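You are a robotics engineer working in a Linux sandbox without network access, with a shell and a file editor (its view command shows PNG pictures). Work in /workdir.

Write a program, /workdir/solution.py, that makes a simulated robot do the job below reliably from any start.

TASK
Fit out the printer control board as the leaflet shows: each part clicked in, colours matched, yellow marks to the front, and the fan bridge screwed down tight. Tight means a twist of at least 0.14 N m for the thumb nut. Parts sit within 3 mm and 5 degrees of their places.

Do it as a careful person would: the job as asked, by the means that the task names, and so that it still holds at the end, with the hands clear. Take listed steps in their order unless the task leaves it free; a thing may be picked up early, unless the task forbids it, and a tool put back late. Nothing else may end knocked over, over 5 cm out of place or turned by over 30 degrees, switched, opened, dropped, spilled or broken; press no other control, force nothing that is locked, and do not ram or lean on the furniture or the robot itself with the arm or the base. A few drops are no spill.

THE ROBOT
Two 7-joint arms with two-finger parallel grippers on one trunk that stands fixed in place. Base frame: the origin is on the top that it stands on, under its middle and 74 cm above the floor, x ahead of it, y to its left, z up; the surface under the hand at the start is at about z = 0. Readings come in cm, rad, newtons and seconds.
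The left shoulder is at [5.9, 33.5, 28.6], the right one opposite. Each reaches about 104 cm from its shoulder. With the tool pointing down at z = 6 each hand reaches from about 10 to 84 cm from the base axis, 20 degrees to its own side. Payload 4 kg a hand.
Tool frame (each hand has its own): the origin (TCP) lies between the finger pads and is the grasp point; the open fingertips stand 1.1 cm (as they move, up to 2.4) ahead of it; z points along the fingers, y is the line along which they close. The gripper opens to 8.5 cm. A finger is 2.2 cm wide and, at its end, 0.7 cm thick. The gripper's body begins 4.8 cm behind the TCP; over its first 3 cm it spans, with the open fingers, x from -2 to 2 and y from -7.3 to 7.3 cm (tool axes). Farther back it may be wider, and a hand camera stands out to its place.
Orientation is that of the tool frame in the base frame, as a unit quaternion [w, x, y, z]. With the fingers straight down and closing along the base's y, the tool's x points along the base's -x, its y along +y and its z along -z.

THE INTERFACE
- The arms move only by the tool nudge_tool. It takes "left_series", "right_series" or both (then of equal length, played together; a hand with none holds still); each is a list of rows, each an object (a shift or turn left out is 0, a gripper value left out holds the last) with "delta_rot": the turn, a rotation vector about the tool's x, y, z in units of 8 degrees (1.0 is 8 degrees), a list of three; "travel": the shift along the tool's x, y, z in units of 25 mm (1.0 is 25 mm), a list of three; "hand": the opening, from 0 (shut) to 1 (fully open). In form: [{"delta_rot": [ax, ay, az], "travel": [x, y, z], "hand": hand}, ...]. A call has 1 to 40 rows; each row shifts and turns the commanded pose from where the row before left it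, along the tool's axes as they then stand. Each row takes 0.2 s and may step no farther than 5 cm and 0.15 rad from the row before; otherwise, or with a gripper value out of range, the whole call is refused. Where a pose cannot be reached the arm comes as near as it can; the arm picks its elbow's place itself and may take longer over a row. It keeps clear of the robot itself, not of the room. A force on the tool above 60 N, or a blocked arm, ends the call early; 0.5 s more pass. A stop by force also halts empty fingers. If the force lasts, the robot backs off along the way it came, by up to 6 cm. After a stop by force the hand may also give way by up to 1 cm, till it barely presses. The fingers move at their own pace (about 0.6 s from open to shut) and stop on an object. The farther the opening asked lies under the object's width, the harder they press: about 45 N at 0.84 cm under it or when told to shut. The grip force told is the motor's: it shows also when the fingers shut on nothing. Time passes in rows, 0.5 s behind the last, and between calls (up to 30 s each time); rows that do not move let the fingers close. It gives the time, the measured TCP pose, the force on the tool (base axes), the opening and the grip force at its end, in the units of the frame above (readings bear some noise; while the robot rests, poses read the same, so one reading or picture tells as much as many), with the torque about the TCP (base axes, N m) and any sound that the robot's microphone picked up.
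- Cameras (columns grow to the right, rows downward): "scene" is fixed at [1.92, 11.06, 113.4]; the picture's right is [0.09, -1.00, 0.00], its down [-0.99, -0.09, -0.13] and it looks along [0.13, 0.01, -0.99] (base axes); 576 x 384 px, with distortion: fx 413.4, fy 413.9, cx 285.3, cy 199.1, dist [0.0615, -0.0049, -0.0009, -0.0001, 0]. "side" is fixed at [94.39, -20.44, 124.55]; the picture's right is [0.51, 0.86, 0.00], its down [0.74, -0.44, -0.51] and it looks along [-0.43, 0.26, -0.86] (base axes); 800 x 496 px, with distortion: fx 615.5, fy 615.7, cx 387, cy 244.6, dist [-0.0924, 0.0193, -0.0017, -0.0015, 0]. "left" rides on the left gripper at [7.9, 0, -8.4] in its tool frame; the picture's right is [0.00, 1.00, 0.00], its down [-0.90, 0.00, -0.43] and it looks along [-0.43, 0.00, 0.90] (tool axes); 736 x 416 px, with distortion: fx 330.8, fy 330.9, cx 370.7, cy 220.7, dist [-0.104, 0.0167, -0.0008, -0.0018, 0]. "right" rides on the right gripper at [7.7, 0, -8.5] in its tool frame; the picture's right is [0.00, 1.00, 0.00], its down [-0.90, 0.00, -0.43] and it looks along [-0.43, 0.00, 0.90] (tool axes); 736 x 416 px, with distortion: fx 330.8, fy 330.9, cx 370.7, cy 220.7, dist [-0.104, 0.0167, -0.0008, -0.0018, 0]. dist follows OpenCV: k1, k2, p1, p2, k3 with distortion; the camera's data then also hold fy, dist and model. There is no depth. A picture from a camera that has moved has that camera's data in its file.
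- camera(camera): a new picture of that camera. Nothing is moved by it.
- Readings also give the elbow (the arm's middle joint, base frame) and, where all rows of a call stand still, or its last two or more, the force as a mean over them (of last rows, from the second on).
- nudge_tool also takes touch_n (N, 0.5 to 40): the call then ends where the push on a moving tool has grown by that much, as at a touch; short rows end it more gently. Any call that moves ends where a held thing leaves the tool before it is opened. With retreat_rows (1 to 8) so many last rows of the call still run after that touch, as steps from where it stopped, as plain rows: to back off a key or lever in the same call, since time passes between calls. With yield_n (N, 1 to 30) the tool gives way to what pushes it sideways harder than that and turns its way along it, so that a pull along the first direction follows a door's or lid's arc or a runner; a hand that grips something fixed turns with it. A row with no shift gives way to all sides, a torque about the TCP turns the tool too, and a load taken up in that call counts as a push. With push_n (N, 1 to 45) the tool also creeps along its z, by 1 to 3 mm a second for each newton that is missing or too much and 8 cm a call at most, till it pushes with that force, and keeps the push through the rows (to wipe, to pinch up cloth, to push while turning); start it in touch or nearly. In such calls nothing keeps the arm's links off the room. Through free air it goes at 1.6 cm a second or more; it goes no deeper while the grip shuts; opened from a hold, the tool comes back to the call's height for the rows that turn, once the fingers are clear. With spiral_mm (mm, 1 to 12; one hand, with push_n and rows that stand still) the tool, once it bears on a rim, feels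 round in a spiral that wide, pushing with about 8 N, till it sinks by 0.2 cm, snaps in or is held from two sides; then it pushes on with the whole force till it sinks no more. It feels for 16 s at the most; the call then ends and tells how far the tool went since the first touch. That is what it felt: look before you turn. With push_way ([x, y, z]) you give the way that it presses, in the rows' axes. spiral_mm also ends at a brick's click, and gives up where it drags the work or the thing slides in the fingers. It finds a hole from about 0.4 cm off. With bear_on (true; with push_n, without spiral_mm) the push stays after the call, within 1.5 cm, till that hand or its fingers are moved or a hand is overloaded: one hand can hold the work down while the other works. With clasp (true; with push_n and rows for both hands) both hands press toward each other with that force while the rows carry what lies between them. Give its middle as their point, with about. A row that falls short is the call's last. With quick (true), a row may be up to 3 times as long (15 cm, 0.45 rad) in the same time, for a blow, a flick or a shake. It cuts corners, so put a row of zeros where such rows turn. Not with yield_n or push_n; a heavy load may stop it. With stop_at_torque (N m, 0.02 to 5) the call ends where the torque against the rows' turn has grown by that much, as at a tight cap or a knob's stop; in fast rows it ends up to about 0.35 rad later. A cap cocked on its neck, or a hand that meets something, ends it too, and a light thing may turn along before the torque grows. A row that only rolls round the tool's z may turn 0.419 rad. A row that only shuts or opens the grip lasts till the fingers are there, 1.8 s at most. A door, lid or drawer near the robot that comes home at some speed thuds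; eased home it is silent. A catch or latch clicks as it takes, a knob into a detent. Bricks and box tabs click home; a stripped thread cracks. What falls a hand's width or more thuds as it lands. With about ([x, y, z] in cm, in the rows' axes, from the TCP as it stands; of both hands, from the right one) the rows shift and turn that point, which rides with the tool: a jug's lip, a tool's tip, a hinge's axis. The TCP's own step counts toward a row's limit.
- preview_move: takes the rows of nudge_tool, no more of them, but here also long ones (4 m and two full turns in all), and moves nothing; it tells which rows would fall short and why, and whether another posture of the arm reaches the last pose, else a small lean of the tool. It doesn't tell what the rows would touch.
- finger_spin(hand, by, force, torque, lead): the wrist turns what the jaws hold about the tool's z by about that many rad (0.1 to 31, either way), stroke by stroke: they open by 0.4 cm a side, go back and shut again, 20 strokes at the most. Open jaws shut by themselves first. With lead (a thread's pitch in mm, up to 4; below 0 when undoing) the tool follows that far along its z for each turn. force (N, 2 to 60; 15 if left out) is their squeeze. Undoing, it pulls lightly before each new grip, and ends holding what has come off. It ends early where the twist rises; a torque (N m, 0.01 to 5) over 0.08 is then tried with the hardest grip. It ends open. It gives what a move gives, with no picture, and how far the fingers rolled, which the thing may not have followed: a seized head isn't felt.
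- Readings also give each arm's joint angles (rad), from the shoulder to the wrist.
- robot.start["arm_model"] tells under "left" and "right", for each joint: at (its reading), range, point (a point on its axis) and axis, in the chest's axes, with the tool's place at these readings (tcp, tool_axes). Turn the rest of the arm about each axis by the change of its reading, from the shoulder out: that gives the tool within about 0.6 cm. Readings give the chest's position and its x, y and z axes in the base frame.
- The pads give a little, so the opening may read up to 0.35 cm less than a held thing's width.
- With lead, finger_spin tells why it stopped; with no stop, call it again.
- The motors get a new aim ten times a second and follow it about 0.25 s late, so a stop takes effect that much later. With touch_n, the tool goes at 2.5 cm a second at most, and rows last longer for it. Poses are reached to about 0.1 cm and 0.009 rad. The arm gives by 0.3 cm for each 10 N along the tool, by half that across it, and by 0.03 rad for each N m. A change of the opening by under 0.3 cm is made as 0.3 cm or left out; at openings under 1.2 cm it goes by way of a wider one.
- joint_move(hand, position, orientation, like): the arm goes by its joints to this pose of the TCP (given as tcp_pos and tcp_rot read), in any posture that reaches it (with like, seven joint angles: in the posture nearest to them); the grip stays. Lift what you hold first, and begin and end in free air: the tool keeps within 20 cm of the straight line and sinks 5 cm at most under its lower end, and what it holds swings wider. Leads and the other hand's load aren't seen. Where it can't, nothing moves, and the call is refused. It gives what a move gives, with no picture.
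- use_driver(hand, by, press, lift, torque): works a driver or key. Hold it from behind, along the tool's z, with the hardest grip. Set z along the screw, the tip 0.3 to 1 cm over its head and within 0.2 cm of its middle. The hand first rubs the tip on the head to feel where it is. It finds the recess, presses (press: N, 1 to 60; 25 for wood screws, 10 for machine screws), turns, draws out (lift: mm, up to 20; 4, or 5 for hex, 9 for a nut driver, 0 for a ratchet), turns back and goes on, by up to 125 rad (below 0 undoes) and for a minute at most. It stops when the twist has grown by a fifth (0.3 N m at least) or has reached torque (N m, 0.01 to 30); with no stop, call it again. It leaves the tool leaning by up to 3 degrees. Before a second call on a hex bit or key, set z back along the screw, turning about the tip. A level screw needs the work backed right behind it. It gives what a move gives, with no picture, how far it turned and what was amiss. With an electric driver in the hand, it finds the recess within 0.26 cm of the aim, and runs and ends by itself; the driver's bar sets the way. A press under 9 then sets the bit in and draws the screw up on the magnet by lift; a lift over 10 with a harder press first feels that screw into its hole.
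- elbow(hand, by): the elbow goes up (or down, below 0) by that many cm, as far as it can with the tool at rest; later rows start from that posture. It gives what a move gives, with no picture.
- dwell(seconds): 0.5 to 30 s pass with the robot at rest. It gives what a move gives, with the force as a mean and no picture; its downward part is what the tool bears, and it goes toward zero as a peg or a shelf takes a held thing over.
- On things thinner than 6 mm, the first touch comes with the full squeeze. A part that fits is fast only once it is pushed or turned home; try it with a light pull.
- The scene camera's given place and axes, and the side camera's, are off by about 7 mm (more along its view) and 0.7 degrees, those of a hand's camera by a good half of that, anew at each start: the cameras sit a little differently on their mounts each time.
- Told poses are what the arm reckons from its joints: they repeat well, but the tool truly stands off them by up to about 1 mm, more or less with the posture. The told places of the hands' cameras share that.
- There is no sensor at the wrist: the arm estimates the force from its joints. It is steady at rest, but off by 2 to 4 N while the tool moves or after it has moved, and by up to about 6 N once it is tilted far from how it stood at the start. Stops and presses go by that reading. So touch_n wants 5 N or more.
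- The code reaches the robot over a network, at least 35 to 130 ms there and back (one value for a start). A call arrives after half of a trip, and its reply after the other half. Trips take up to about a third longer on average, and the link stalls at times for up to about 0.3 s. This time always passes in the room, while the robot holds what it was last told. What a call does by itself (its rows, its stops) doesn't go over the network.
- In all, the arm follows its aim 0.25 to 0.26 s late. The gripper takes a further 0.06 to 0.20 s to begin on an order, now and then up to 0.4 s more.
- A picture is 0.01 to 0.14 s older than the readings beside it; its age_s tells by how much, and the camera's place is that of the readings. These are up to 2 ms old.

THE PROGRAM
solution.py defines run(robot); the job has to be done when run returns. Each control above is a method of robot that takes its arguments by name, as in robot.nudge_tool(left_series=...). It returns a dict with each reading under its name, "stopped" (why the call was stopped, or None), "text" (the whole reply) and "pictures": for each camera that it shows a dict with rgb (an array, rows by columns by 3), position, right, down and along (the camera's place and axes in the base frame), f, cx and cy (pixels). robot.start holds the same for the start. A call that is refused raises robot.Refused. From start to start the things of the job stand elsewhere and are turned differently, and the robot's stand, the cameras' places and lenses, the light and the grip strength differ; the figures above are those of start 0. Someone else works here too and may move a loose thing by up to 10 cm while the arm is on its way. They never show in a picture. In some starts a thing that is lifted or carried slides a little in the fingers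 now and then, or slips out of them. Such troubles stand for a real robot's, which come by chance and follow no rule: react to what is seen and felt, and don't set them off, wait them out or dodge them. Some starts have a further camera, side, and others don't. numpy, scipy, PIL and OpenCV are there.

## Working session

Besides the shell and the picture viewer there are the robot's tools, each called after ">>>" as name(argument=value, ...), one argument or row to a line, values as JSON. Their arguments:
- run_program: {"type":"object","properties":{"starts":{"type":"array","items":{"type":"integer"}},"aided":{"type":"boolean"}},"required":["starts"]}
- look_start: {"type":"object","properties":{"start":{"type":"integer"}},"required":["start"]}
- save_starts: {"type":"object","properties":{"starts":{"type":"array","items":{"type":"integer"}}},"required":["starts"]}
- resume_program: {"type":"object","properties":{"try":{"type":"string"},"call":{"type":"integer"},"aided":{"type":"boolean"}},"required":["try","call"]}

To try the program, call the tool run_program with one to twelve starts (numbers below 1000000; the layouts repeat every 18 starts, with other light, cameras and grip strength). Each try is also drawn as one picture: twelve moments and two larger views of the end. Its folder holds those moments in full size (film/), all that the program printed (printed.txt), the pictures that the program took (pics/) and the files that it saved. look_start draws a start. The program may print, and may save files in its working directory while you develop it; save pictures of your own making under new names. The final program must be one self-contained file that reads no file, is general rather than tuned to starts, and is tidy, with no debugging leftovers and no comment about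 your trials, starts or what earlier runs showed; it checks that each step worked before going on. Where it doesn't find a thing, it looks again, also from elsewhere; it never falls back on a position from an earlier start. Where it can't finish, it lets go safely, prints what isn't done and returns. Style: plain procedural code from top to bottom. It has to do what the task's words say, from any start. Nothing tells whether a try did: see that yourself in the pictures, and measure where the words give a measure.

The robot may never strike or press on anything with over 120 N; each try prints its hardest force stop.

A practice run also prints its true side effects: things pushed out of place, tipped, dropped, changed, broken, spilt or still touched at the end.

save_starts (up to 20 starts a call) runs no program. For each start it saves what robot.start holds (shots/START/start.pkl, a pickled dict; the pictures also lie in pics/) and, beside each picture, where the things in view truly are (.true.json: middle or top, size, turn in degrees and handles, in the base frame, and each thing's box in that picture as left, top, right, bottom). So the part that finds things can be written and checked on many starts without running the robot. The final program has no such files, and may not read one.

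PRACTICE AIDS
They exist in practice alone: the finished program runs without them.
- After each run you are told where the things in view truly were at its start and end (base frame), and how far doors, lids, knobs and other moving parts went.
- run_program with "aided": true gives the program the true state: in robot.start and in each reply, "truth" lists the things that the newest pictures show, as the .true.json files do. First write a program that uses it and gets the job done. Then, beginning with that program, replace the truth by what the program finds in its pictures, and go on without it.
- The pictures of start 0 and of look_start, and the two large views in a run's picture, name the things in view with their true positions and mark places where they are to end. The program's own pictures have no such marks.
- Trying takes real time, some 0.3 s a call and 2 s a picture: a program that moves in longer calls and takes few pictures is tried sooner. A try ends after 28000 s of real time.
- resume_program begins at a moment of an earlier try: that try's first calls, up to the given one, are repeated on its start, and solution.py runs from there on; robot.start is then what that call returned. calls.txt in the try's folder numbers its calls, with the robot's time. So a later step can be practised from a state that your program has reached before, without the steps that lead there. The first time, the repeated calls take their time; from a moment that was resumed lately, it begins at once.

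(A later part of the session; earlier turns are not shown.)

```bash
cd /workdir; cat $(ls -d runs/* | tail -1)/log.txt | cut -c1-330
```

```text
[   2|   2] go True right [ 0.09 -0.01 -0.05] [-0.11 -0.11  0.  ] [ 0.76  0.28  0.    2.11 -0.    0.75  2.38]
[   9|   7] go True right [-0.01 -0.1   0.05] [-0.13  0.22  0.35] [ 1.65  0.78  1.03  1.6  -0.7   1.18 -1.61]
[  14|  12] go True right [0.07 0.12 0.04] [ 0.35  0.09 -0.51] [ 1.09 -0.01  0.36  2.49  0.    0.67  0.42]
[  18|  15] go True right [-0.13 -0.08  0.09] [ 0.05 -0.37  0.18] [ 1.3   0.54 -0.19  1.79  0.14  0.53  1.57]
[  27|  23] go True left [-0.06 -0.02  0.01] [-0.1   0.35  0.  ] [ 0.52  0.45 -0.16  2.3   1.44 -0.48 -0.61]
[  27|  23] go False left [-14.34 -46.96 -10.96] [ 54.61   4.82 -71.45] [ 0.52  0.45 -0.16  2.3   1.44 -0.48 -0.61]
[  27|  26] go False right [17.84 39.9   1.08] [-17.14  -0.35   0.35] [ 1.3   0.54 -0.19  1.79  0.14  0.53  1.57]
[  32|  29] small 0.02 right [0. 0. 0.] [0. 0. 0.] [ 1.3   0.54 -0.19  1.79  0.14  0.53  1.57]
[  32|  29] small 0.02 right [0. 0. 0.] [0. 0. 0.] [ 1.3   0.54 -0.19  1.79  0.14  0.53  1.57]
[  33|  30] small 0.02 right [0. 0. 0.] [0. 0. 0.] [ 1.3   0.54 -0.19  1.79  0.14  0.53  1.57]
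[  34|  31] small 0.05 right [ 0.09 -0.01 -0.  ] [0. 0. 0.] [ 1.3   0.54 -0.19  1.79  0.14  0.53  1.57]
[  35|  32] small 0.05 right [-0.    0.   -0.01] [0. 0. 0.] [ 1.3   0.54 -0.19  1.79  0.14  0.53  1.57]
[  35|  32] small -0.05 right [0. 0. 0.] [0. 0. 0.] [ 1.3   0.54 -0.19  1.79  0.14  0.53  1.57]
[  36|  33] small 0.1 right [0.11 0.08 0.04] [0. 0. 0.] [ 1.31  0.54 -0.19  1.79  0.14  0.53  1.57]
[  37|  34] small -0.1 right [-0.11  0.03  0.02] [0. 0. 0.] [ 1.3   0.54 -0.19  1.78  0.14  0.53  1.57]
[  38|  34] small 0.2 right [ 0.22 -0.06 -0.  ] [0. 0. 0.] [ 1.31  0.54 -0.19  1.79  0.14  0.53  1.56]
[  38|  35] small -0.2 right [-0.19  0.04  0.  ] [0.   0.11 0.02] [ 1.3   0.54 -0.19  1.78  0.14  0.53  1.57]
[  39|  36]    reply {'left_mean force': [2.58, -0.31, 0.92], 'right_mean force': [0.86, 0.08, -1.35]}
[  39|  36] small 0 right [-0.   -0.02  0.02] [-0.   -0.11 -0.02] [ 1.3   0.54 -0.19  1.78  0.14  0.53  1.57]
[  40|  37]    reply {'left_mean force': [2.58, -0.31, 0.91], 'right_mean force': [0.87, 0.09, -1.35]}
[  40|  37] small 0 right [-0.    0.   -0.01] [0. 0. 0.] [ 1.3   0.54 -0.19  1.78  0.14  0.53  1.57]
[  41|  37] smallz 0.05 right [0. 0. 0.] [0. 0. 0.] [ 1.3   0.54 -0.19  1.78  0.14  0.53  1.57]
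[  42|  38] smallz 0.05 right [-0.02 -0.03  0.09] [0. 0. 0.] [ 1.3   0.54 -0.19  1.79  0.14  0.52  1.57]
[  42|  39] smallz -0.05 right [ 0.02  0.01 -0.07] [0. 0. 0.] [ 1.3   0.54 -0.19  1.79  0.14  0.53  1.57]
[  43|  39] smallz 0.1 right [-0.02 -0.    0.08] [0. 0. 0.] [ 1.3   0.54 -0.19  1.79  0.14  0.52  1.57]
[  44|  40] smallz -0.1 right [-0.   -0.   -0.09] [0. 0. 0.] [ 1.3   0.54 -0.19  1.79  0.14  0.53  1.57]
[  45|  42]    reply {'left_mean force': [2.61, -0.3, 0.91], 'right_mean force': [1.94, -0.73, -2.36]}
[  45|  42] gap 3 3.04 0.00
[  46|  43]    reply {'left_mean force': [2.63, -0.29, 0.92], 'right_mean force': [1.93, -0.72, -2.34]}
[  46|  43] gap 2.50 2.52 0.10
[  47|  43]    reply {'left_mean force': [2.63, -0.25, 0.93], 'right_mean force': [1.94, -0.72, -2.35]}
[  47|  43] gap 2.20 2.24 0.00
[  48|  44]    reply {'left_mean force': [2.63, -0.25, 0.93], 'right_mean force': [1.94, -0.69, -2.35]}
[  48|  44] gap 1.00 1.04 0.10
[  50|  45]    reply {'left_mean force': [2.64, -0.25, 0.92], 'right_mean force': [1.94, -0.68, -2.36]}
[  50|  45] gap 0.60 0.65 0.00
[  51|  47]    reply {'left_mean force': [2.64, -0.26, 0.94], 'right_mean force': [1.93, -0.68, -2.38]}
[  51|  47] gap 0 0.00 36.00
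[  52|  47]    reply {'left_mean force': [2.65, -0.24, 0.95], 'right_mean force': [1.92, -0.67, -2.36]}
[  52|  47] gap 1 0.99 0.00
[  53|  48]    reply {'left_mean force': [2.65, -0.25, 0.96], 'right_mean force': [1.91, -0.69, -2.33]}
[  53|  48] gap 8.50 8.53 0.00
[  54|  49]    reply {'left_mean force': [2.73, -0.43, 0.73], 'right_mean force': [1.9, -0.66, -2.36]}
[  55|  50]    reply {'left_mean force': [2.92, -0.58, 0.52], 'right_mean force': [1.9, -0.68, -2.38]}
[  57|  51] L left [0.   0.02 0.04] [0.04 0.33 0.11] [ 0.26  0.33 -0.08  2.35  1.74 -0.72 -0.68]
[  67|  60] R right [-0.02 -0.03 -4.94] [-0.36 -0.08 -0.03] [ 0.45  0.18  0.27  2.31 -1.16  0.92 -0.88]
[  67|  60] clear [0.22]
[  67|  61] every row is in reach
[  69|  62] R in right [0.15 0.06 0.06] [ 0.04  0.03 -0.11] [ 0.51  0.29  0.21  2.34 -1.37  0.81 -0.73]
[  69|  62] [ 1.9 -0.4 -1. ] [ 3.3 -0.5  1.2]
[  70|  67] R touch right [-0.11 -0.12  0.41] [ 0.04  0.03 -0.11] [ 0.52  0.29  0.2   2.33 -1.38  0.81 -0.73]
[  70|  67] [ 1.  -2.8 -1.6] [ 4.   2.7 -0.3]
[  77|  72] L left [-0.01  0.1  -0.01] [-0.04  0.18  0.11] [ 0.12  0.33 -0.26  2.34  1.78 -0.66  2.42]
[  78|  73] R right [-0.03 -0.03 -4.97] [-0.13  0.03  0.32] [ 0.44  0.17  0.26  2.31 -1.16  0.91 -0.89]
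[  78|  73] clear [0.26]
[  78|  73] every row is in reach
[  80|  74] R in right [ 0.01  0.03 -0.05] [ 0.15 -0.08 -0.06] [ 0.49  0.28  0.19  2.34 -1.37  0.81 -0.74]
[  80|  74] [ 2.3 -0.1 -2.4] [2.6 0.8 0.4]
[  81|  79] R touch right [ 0.01 -0.09  0.42] [ 0.19  0.03 -0.17] [ 0.5   0.29  0.18  2.34 -1.39  0.8  -0.72]
[  81|  79] [ 1.5 -3.6  0.8] [ 2.   4.3 -1.8]
[  83|  81] L left [ 0.01 -0.02 -0.02] [ 0.   -0.23  0.  ] [ 0.11  0.34 -0.26  2.35  1.76 -0.66  2.44]
[  86|  83] R right [ 0.02 -0.03 -5.01] [0.33 0.34 0.39] [ 0.48  0.17  0.3   2.31 -1.15  0.92 -2.47]
[  86|  84] clear [0.39]
[  86|  84] every row is in reach
[  88|  85] R in right [-0.08  0.05 -0.04] [-0.18  0.    0.  ] [ 0.58  0.29  0.29  2.34 -1.38  0.85 -2.3 ]
[  88|  85] [ 2.1  0.6 -0.5] [ 2.7  1.  -0.5]
[  90|  89]    reply {'stopped': "stopped in row 4 (right hand): the force on the tool changed by as much as was asked (hand on the other arm); the commanded pose now lies on the row's line, as far along as the tool got", 'stopped in row 4 (right hand)': "the force on the tool changed by as much as was asked (hand on the other a
[  90|  89] R touch right [0.02 0.04 0.41] [-0.28 -0.11 -0.04] [ 0.58  0.3   0.29  2.34 -1.4   0.84 -2.28]
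[  90|  89] [ 2.3 -2.1  0.4] [ 2.4  0.5 -0.9]
```

```bash
cd /workdir; ls; ls dev dev/src runs shots viz | head -120; wc -l dev/src/*.py
```

```text
dev
pics
runs
shots
solution.py
start0
viz
dev:
build.py
cam0.py
fitboard.py
fitboard2.py
fitfinger.py
fitfinger2.py
kin_test.py
lib.py
mont.py
sfm.py
src
t_motion.py

dev/src:
00_head.py
05_dbg.py
10_geometry.py
20_paints.py
21_models.py
30_camera.py
31_edges.py
40_arm.py
41_moves.py
42_cell.py

runs:
002_start0
003_start0
005_start0
005_start18
006_start0

shots:
0
1
10
1000
11
12
13
14
15
16
17
18
19
2
20
3
36
4
5
54321
6
7
8
9

viz:
a.png
b.png
c.png
   11 dev/src/00_head.py
   16 dev/src/05_dbg.py
  111 dev/src/10_geometry.py
   31 dev/src/20_paints.py
   29 dev/src/21_models.py
   53 dev/src/30_camera.py
  116 dev/src/31_edges.py
  161 dev/src/40_arm.py
  195 dev/src/41_moves.py
   13 dev/src/42_cell.py
  736 total
```

```bash
cd /workdir/dev; cat build.py lib.py; cat src/00_head.py src/05_dbg.py src/10_geometry.py src/20_paints.py src/21_models.py
```

```text
import glob,sys,re
def source(debug=True,upto='99'):
    out=[]
    for f in sorted(glob.glob('/workdir/dev/src/*.py')):
        n=f.split('/')[-1]
        if n[:2]>upto: continue
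        if 'dbg' in n and not debug: continue
        for l in open(f):
            if '#DBG' in l and not debug: continue
            out.append(l)
    return ''.join(out)
if __name__=='__main__':
    a=sys.argv[1:]
    s=source('final' not in a)
    for x in a:
        if x.endswith('.py'): s+='\n'+open(x).read()
    open('/workdir/solution.py','w').write(s)
    compile(s,'solution.py','exec'); print(len(s.splitlines()),'lines')
import sys,pickle,time,json,glob,os
sys.path.insert(0,'/workdir/dev')
from build import source
open('/tmp/_src.py','w').write(source())
exec(compile(source(),'/tmp/_src.py','exec'))
from mont import mont
np.set_printoptions(precision=3,suppress=True,linewidth=170)
def Rq(q): return Rotation.from_quat([q[1],q[2],q[3],q[0]]).as_matrix()
def bgr(im): return np.ascontiguousarray((np.clip(im,0,1)*255).astype(np.uint8)[:,:,::-1])
def overlay(view,thing,frame,size=None,out=400,step=0.06,color=(255,0,255),gamma=.8):
    cam=camera_pose(view); eye=cam[:3,3]
    s,pl,_=edge_points(thing,carry(inverse(frame),eye),step)
    P=carry(frame,thing.middle[s]+thing.half[s]*pl)
    vis=paint_along(thing,frame,eye,unit(P-eye),view.hiders)[0]>np.linalg.norm(P-eye,axis=1)-.03
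    px,d=project(view,P)
    c=(px.min(0)+px.max(0))/2; w=size or (px.max(0)-px.min(0)).max()*1.35+10
    k=out/w; M=np.array([[-k,0,out/2+k*c[0]],[0,-k,out/2+k*c[1]]])
    im=cv2.warpAffine(bgr(np.clip(view.image,0,1)**gamma),M,(out,out),flags=cv2.INTER_CUBIC)
    for u in px[vis]@M[:,:2].T+M[:,2]:
        if 0<=u[0]<out-1 and 0<=u[1]<out-1: im[int(round(u[1])),int(round(u[0]))]=color
    return im
"""Fit out the printer control board with two arms and their hand cameras.

Lengths are in cm, angles in rad, and poses are 4 x 4 matrices in the base frame unless their
name says otherwise. A part's own z points up and its yellow mark to -y once it is fitted.
"""
import itertools
from types import SimpleNamespace as Record

import cv2
import numpy as np
from scipy.spatial.transform import Rotation
import pickle, time, os
T0 = time.time(); LOG = []; CLOCK = [0.0]
def log(*a):
    s = ' '.join(np.array2string(x, precision=2, suppress_small=True, max_line_width=200) if isinstance(x, np.ndarray) else ('%.2f' % x if isinstance(x, (float, np.floating)) else str(x)) for x in a)
    with open('log.txt', 'a') as f: f.write('[%4.0f|%4.0f] %s\n' % (CLOCK[0], time.time() - T0, s))
def log_reply(cell, reply):
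    if 'clock' in reply: CLOCK[0] = reply['clock']
    extra = {k: v for k, v in reply.items() if not any(k.endswith(e) for e in ('_tcp_pos', '_tcp_rot', '_contact_force', '_wrist_torque', '_finger_gap', '_gripper_force', 'joint angles', '_elbow')) and k not in ('text', 'clock', 'chest position', 'chest axes', 'truth', 'pictures', 'arm_model') and 'joints allow' not in k and v}
    if extra: log('   reply', extra)
    if reply.get('truth'): cell.truth = reply['truth']
def dump(name, obj):
    with open('dump.pkl', 'ab') as f: pickle.dump((name, CLOCK[0], obj), f)
def packview(v):
    d = dict(vars(v)); d['image'] = (np.clip(v.image / getattr(v, 'gain', 1), 0, 1) * 255).round().astype(np.uint8); d['mount'] = v.mount.copy()
    d['hiders'] = [(dict(vars(t), cache={}), f) for t, f in v.hiders]; d.pop('cache', None)
    return d


# ---------------------------------------------------------------- geometry

X, Y, Z = np.eye(3)
DEG = np.pi / 180
DOWN = np.diag([-1.0, 1.0, -1.0])


def unit(v):
    return v / np.maximum(np.linalg.norm(v, axis=-1, keepdims=True), 1e-12)


def turn(vector):
    """Rotation matrices for one rotation vector or many."""
    vector = np.array(vector, float)
    return Rotation.from_rotvec(vector.reshape(-1, 3)).as_matrix().reshape(vector.shape + (3,))


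def turn_vector(rot):
    return Rotation.from_matrix(rot.reshape(-1, 3, 3)).as_rotvec().reshape(rot.shape[:-1])


def angle_between(a, b):
    return np.arccos(np.clip(((a * b).sum((-1, -2)) - 1) / 2, -1, 1))


def pose(rot=np.eye(3), at=(0, 0, 0)):
    rot, at = np.asarray(rot), np.asarray(at)
    result = np.zeros(np.broadcast_shapes(rot.shape[:-2], at.shape[:-1]) + (4, 4))
    result[..., :3, :3], result[..., :3, 3], result[..., 3, 3] = rot, at, 1
    return result


def shift(x=0.0, y=0.0, z=0.0):
    return pose(at=(x, y, z))


def twist(six):
    return pose(turn(six[..., 3:6]), six[..., :3])


def inverse(frame):
    rot = np.swapaxes(frame[..., :3, :3], -1, -2)
    return pose(rot, -(rot @ frame[..., :3, 3:])[..., 0])


def carry(frame, points):
    """Points given in a frame, in the axes that the frame stands in."""
    if frame.ndim == 2:
        return points @ frame[:3, :3].T + frame[:3, 3]
    return points @ np.swapaxes(frame[..., :3, :3], -1, -2) + frame[..., None, :3, 3]


def sphere_points(count):
    k = np.arange(count) + 0.5
    z = 1 - 2 * k / count
    return np.stack([np.sqrt(1 - z * z) * np.cos(2.39996 * k), np.sqrt(1 - z * z) * np.sin(2.39996 * k), z], 1)


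def box(paint, x, y, low, high, width, depth):
    return paint, (x, y, (low + high) / 2), (width / 2, depth / 2, (high - low) / 2), False


def rod(paint, x, y, low, high, diameter):
    return paint, (x, y, (low + high) / 2), (diameter / 2, diameter / 2, (high - low) / 2), True


def shape(solids):
    """A rigid thing made of upright boxes and rods, each in one paint."""
    paint, middle, half, is_round = zip(*solids)
    return Record(paint=np.array([PAINT_NAMES.index(p) for p in paint]), middle=np.array(middle, float),
                  half=np.array(half, float), round=np.array(is_round), cache={})


def cast(thing, origin, rays):
    """How far each ray goes till it meets the thing, and the solid that it meets (-1 for none)."""
    start = (origin[..., None, :] - thing.middle).astype(np.float32)
    way = np.where(np.abs(rays) < 1e-7, 1e-7, rays)[:, None, :].astype(np.float32)
    half = thing.half.astype(np.float32)
    centre = [-start[..., k] / way[..., k] for k in range(3)]
    spread = [half[:, k] / np.abs(way[..., k]) for k in range(3)]
    near = np.maximum(centre[0] - spread[0], centre[1] - spread[1])
    far = np.minimum(centre[0] + spread[0], centre[1] + spread[1])
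    if thing.round.any():
        ox, oy, dx, dy = start[..., thing.round, 0], start[..., thing.round, 1], way[..., 0], way[..., 1]
        flat = dx * dx + dy * dy
        chord = (flat * half[thing.round, 0] ** 2 - (ox * dy - oy * dx) ** 2) / flat ** 2
        chord = np.sign(chord) * np.sqrt(np.abs(chord))
        near[:, thing.round] = -(ox * dx + oy * dy) / flat - chord
        far[:, thing.round] = -(ox * dx + oy * dy) / flat + chord
    near, far = np.maximum(near, centre[2] - spread[2]), np.minimum(far, centre[2] + spread[2])
    near = np.where((near <= far) & (far > 0), near, np.inf)
    reach = near.min(1)
    return reach, np.where(np.isfinite(reach), near.argmin(1), -1)


def distance_to(thing, points):
    """Signed distance from points in the thing's frame to its surface."""
    offset = np.abs(points[:, None, :].astype(np.float32) - thing.middle.astype(np.float32))
    x, y, z = (offset[..., k] - thing.half[:, k].astype(np.float32) for k in range(3))
    if thing.round.any():
        x[:, thing.round] = np.hypot(offset[:, thing.round, 0], offset[:, thing.round, 1]) - thing.half[thing.round, 0]
        y[:, thing.round] = -9
    outside = np.sqrt(np.maximum(x, 0) ** 2 + np.maximum(y, 0) ** 2 + np.maximum(z, 0) ** 2)
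    return (outside + np.minimum(np.maximum(np.maximum(x, y), z), 0)).min(1)


def cell_middles(half, step):
    count = max(1, int(round(2 * half / step)))
    return (np.arange(count) + 0.5) / count * 2 - 1


# ---------------------------------------------------------------- what things look like

WOOD = np.array([0.72, 0.59, 0.40])
PAINTS = {
    "wood": (0.72, 0.59, 0.40), "black": (0.07, 0.07, 0.07), "white": (0.85, 0.85, 0.83),
    "metal": (0.6, 0.6, 0.6), "grey": (0.4, 0.4, 0.4), "board": (0.2, 0.42, 0.22),
    "yellow": (0.85, 0.72, 0.15), "gold": (0.7, 0.5, 0.15), "brass": (0.6, 0.45, 0.1),
    "red": (0.62, 0.1, 0.1), "blue": (0.12, 0.22, 0.55), "purple": (0.3, 0.15, 0.45),
    "green": (0.15, 0.48, 0.17), "orange": (0.8, 0.33, 0.1), "teal": (0.1, 0.5, 0.5),
    "navy": (0.08, 0.08, 0.15), "vague": (0.3, 0.3, 0.3), "open": (0.5, 0.5, 0.5)}
PAINT_NAMES = list(PAINTS)
PAINT_COLOURS = np.array(list(PAINTS.values()))
VAGUE, OPEN = PAINT_NAMES.index("vague"), PAINT_NAMES.index("open")


def finger_tip(gap):
    """How far the fingertips stand ahead of the TCP."""
    return np.sqrt(5.75 ** 2 - (gap / 2 - 0.55) ** 2) - 3.32


def finger_shape(gap):
    tip, face = finger_tip(gap), gap / 2
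    solids = []
    for side in (-1, 1):
        solids += [box("black", 0, side * (face + 0.06), tip - 3.75, tip, 2.2, 0.12),
                   box("grey", 0, side * (face + 0.41), tip - 3.75, tip, 2.2, 0.58),
                   box("vague", 0, side * (face + 1.0), tip - 4, tip - 0.6, 1.5, 0.6),
                   box("vague", 0, side * (face + 1.5), tip - 7, tip - 3.6, 3.4, 3.2)]
    return shape(solids)


BOARD_HEIGHT = 1.56
DRIVER_PLACES = {"purple": -5.7, "red": -1.9, "blue": 1.9, "white": 5.7}
STUDS = [np.array([-9.2, 3.8, 4.75]), np.array([9.2, 3.8, 4.75])]


def board_shape():
    solids = [box("board", 0, 0, -0.16, 0, 21, 13), box("vague", 0, 0, -1.0, -0.16, 20, 12),
              box("grey", 0, 0, -BOARD_HEIGHT, -1.0, 23, 14.6), box("vague", 0, 0, -BOARD_HEIGHT, -1.002, 27.4, 2.4),
              box("yellow", -1.4, -5.94, 0, 0.004, 4.62, 0.85),
              box("vague", 3.4, -4.8, 0, 1.0, 2.27, 1.04), box("vague", 7.8, -4.8, 0, 1.002, 1.45, 0.72),
              box("orange", 7.8, -4.8, 0, 1.0, 1.77, 1.04)]
    for colour, x in DRIVER_PLACES.items():
        solids += [box("black", x + side * 0.635, 3.8, 0, 0.77, 0.42, 2.24) for side in (-1, 1)]
        solids += [box("white" if colour == "white" else "vague", x, 1.9, 0, 0.004, 2.04, 1.15),
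                   rod("black", x, 5.8, 0, 0.7, 0.58), rod("white", x, 5.8, 0.7, 0.71, 0.58)]
    for side in (-1, 1):
        solids += [box("black", -1.4 + side * 0.762, -2.2, 0, 0.78, 0.43, 3.98),
                   box("black", 3.0 + side * 0.505, -0.8, 0, 0.72, 0.52, 1.42),
                   box("black", -7.2, -2.6 + side * 1.8, 0, 0.66, 2.0, 0.62),
                   box("vague", -9.2, -2.6 + side * 1.8, 0, 0.004, 2.04, 1.15),
                   rod("vague", side * 9.2, 3.8, 0, 4.75, 0.5), rod("vague", side * 12.7, 0, -1.0, -0.7, 0.95)]
    solids += [box("black", x, y, 0, 0.1, width, depth) for x, y, width, depth in (
        (-4.4, 0.2, 0.6, 0.5), (-4.4, -2.2, 0.8, 1.4), (6.2, 0.4, 1.0, 0.4), (7.8, -1.2, 1.2, 1.2))]
    return shape(solids)


BOARD = board_shape()
```

```bash
cd /workdir/dev; cat src/30_camera.py src/31_edges.py
```

```text
# ---------------------------------------------------------------- pictures

def make_view(picture, mount):
    """A picture with its camera's data. mount is the shared correction of that camera's place."""
    rgb = picture["rgb"].astype(np.float32) / 255
    axes = np.stack([picture[k] for k in ("right", "down", "along")], 1)
    told = pose(Rotation.from_matrix(axes).as_matrix(), np.array(picture["position"], float))
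    return Record(image=rgb, told=told, mount=mount, hiders=[],
                  focal=np.array([picture["f"], picture.get("fy", picture["f"])], float),
                  centre=np.array([picture["cx"], picture["cy"]], float),
                  lens=np.array(picture.get("dist", np.zeros(5)), float))


def table_colour(image):
    """The median colour of the wood in a picture, and the share of the picture that it fills."""
    red, green, blue = np.moveaxis(image[::3, ::3], 2, 0)
    wood = (red > 1.03 * green) & (red < 1.45 * green) & (blue < 0.84 * green) & (blue > 0.5 * green) & (red > 0.4)
    return np.median(image[::3, ::3][wood], axis=0) if wood.any() else WOOD, wood.mean()


def camera_pose(view):
    return view.told @ twist(view.mount)


def project(view, points, camera=None):
    """Pixels and depths of base-frame points."""
    camera = camera_pose(view) if camera is None else camera
    seen = (points - camera[:3, 3]) @ camera[:3, :3]
    depth = seen[..., 2]
    x, y = (np.clip(seen[..., k] / np.maximum(depth, 1e-3), -1.8, 1.8) for k in (0, 1))
    k1, k2, p1, p2, k3 = view.lens
    r2 = x * x + y * y
    gain = 1 + r2 * (k1 + r2 * (k2 + r2 * k3))
    bent = np.stack([x * gain + 2 * p1 * x * y + p2 * (r2 + 2 * x * x),
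                     y * gain + 2 * p2 * x * y + p1 * (r2 + 2 * y * y)], -1)
    return bent * view.focal + view.centre, depth


def pixel_rays(view, pixels):
    matrix = np.array([[view.focal[0], 0, view.centre[0]], [0, view.focal[1], view.centre[1]], [0, 0, 1]])
    flat = cv2.undistortPoints(np.asarray(pixels, float).reshape(-1, 1, 2), matrix, view.lens)[:, 0]
    return unit(np.c_[flat, np.ones(len(flat))]) @ camera_pose(view)[:3, :3].T


def in_picture(view, pixel, depth, margin):
    size = np.array(view.image.shape[1::-1]) - 1
    return (depth > 1) & (pixel >= margin).all(-1) & (pixel <= size - margin).all(-1)


def sample(image, pixel):
    return cv2.remap(image, pixel.astype(np.float32), None, cv2.INTER_LINEAR, borderMode=cv2.BORDER_REPLICATE)


def edge_points(thing, eye, step):
    """Points on the outlines of the thing's solids as seen from an eye: solid, place in it, direction."""
    solids, places, directions = [], [], []
    for k, half in enumerate(thing.half):
        if thing.round[k]:
            angle = np.pi * cell_middles(np.pi * half[0], min(step, half[0]))
            ring = np.stack([np.cos(angle), np.sin(angle), 0 * angle], 1)
            lines = [(ring + side * Z, np.cross(Z, ring)) for side in (-1, 1)]
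            across = unit(np.cross(Z, eye - thing.middle[k] + 1e-6 * X))
            lines += [(side * across + cell_middles(half[2], step)[:, None] * Z, Z) for side in (-1, 1)]
        else:
            lines = [(cell_middles(half[i], step)[:, None] * a + s * b + t * c, a)
                     for i, (a, b, c) in enumerate(((X, Y, Z), (Y, Z, X), (Z, X, Y))) if half[i] > 0.1
                     for s in (-1, 1) for t in (-1, 1)]
        for place, direction in lines:
            solids.append(np.full(len(place), k))
            places.append(place)
            directions.append(np.broadcast_to(direction, place.shape))
    return np.concatenate(solids), np.concatenate(places), np.concatenate(directions)


def paint_along(thing, frame, eye, rays, hiders):
    """Range and paint that each ray meets first; hiders are (thing, pose) pairs, and OPEN is none."""
    reach, paint = np.full(len(rays), np.inf), np.full(len(rays), OPEN)
    own = np.zeros(len(rays), bool)
    for k, (other, other_frame) in enumerate([(thing, frame)] + list(hiders)):
        far, solid = cast(other, carry(inverse(other_frame), eye), rays @ other_frame[:3, :3])
        nearer = far < reach
        reach[nearer], paint[nearer], own[nearer] = far[nearer], other.paint[solid[nearer]], k == 0
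    return reach, paint, own


def match_edges(view, thing, frame, search, step):
    """Pair points on the thing's colour edges with the nearest fitting edge in the picture."""
    camera = camera_pose(view)
    eye = camera[:3, 3]
    solid, place, direction = edge_points(thing, carry(inverse(frame), eye), step)
    local = thing.middle[solid] + thing.half[solid] * place
    points = carry(frame, local)
    pixel, depth = project(view, points, camera)
    keep = in_picture(view, pixel, depth, search + 3)
    keep[keep] = paint_along(thing, frame, eye, unit(points[keep] - eye), view.hiders)[0] > \
        np.linalg.norm(points[keep] - eye, axis=1) - 0.04
    solid, place, local, points, pixel, depth = (a[keep] for a in (solid, place, local, points, pixel, depth))
    direction = direction[keep] @ frame[:3, :3].T
    sideways = unit(np.cross(points - eye, direction)) * depth[:, None] / view.focal[0]
    sides = [paint_along(thing, frame, eye, unit(points + by * sideways - eye), view.hiders)
             for by in (-2.0, -0.7, 0.7, 2.0)]
    before, after = sides[1][1], sides[2][1]
    keep = (before != after) & (sides[0][1] == before) & (sides[3][1] == after)
    keep &= (sides[1][2] | (before == OPEN)) & (sides[2][2] | (after == OPEN)) | \
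        (sides[1][2] & (sides[2][0] > sides[1][0])) | (sides[2][2] & (sides[1][0] > sides[2][0]))
    keep &= (before != VAGUE) & (after != VAGUE)
    if not keep.any():
        return None
    solid, place, local, points, pixel, direction, sideways, before, after = (
        a[keep] for a in (solid, place, local, points, pixel, direction, sideways, before, after))
    along = unit(project(view, points + 0.01 * direction, camera)[0] - pixel)
    normal = np.stack([-along[:, 1], along[:, 0]], 1)
    normal *= np.sign(((project(view, points + sideways, camera)[0] - pixel) * normal).sum(1))[:, None]
    offsets = np.arange(-search - 2, search + 2.1, 0.5)
    line = pixel[:, None] + offsets[:, None] * normal[:, None]
    profile = sum(sample(view.image, line + by * along[:, None]) for by in (-1, 0, 1)) / 3
    first = np.where((before == OPEN)[:, None], profile[:, :3].mean(1), PAINT_COLOURS[before])
    second = np.where((after == OPEN)[:, None], profile[:, -3:].mean(1), PAINT_COLOURS[after])
    rise = ((profile[:, 4:] - profile[:, :-4]) * unit(second - first)[:, None]).sum(2)
    offsets = offsets[2:-2]
    peaks = (rise[:, 1:-1] >= rise[:, :-2]) & (rise[:, 1:-1] > rise[:, 2:])
    best = (np.where(peaks, rise[:, 1:-1], 0) * np.exp(-0.5 * (offsets[1:-1] / search) ** 2)).argmax(1) + 1
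    row = np.arange(len(best))
    left, top, right = rise[row, best - 1], rise[row, best], rise[row, best + 1]
    found = offsets[best] + 0.25 * (left - right) / np.minimum(left - 2 * top + right, -1e-6)
    weight = np.where(peaks[row, best - 1], np.clip((top - 0.02) / 0.12, 0, 1), 0)
    return Record(view=view, solid=solid, place=place, local=local, normal=normal, weight=weight,
                  target=(pixel * normal).sum(1) + np.clip(found, -search - 1, search + 1))


def edge_errors(match, frame, camera):
    return (project(match.view, carry(frame, match.local), camera)[0] * match.normal).sum(1) - match.target


def solve(errors, weight, start, spread, scale, mean=0.0):
    """Robust least squares for pixel errors, with a normal prior of the given spread on each unknown."""
    value = np.array(start, float)
    base = errors(value)
    slope = np.stack([(errors(value + 1e-4 * e) - base) / 1e-4 for e in np.eye(len(value))], 1)
    change = np.zeros(len(value))
    for soft in (3 * scale, 2 * scale, scale, scale, scale):
        trust = weight / (1 + ((base + slope @ change) / soft) ** 2) ** 2
        change = -np.linalg.solve(slope.T @ (trust[:, None] * slope) + np.diag(1 / np.square(spread)),
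                                  slope.T @ (trust * base) + (value - mean) / np.square(spread))
    return value + change


def fit_edges(thing, frame, views, searches, step, spread=(0.5, 0.5, 0.5, 0.2, 0.2, 0.2)):
    """Refine a pose till the thing's edges lie on those in the views. Gives it with the last matches."""
    change, matches = np.zeros(6), []
    for search in searches:
        matches = [m for m in (match_edges(v, thing, frame @ twist(change), search, step) for v in views) if m]
        if not matches:
            break
        cameras = [camera_pose(m.view) for m in matches]
        change = solve(lambda six: np.concatenate([edge_errors(m, frame @ twist(six), c)
                                                   for m, c in zip(matches, cameras)]),
                       np.concatenate([m.weight for m in matches]), change, np.array(spread), 0.3 * search + 0.2)
    return frame @ twist(change), matches


def edge_agreement(matches, frame):
    """The share of the expected edge points that have a clear edge within a pixel."""
    if not matches:
        return 0.0
    return float(np.concatenate([m.weight * (np.abs(edge_errors(m, frame, camera_pose(m.view))) < 1)
                                 for m in matches]).mean())
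```

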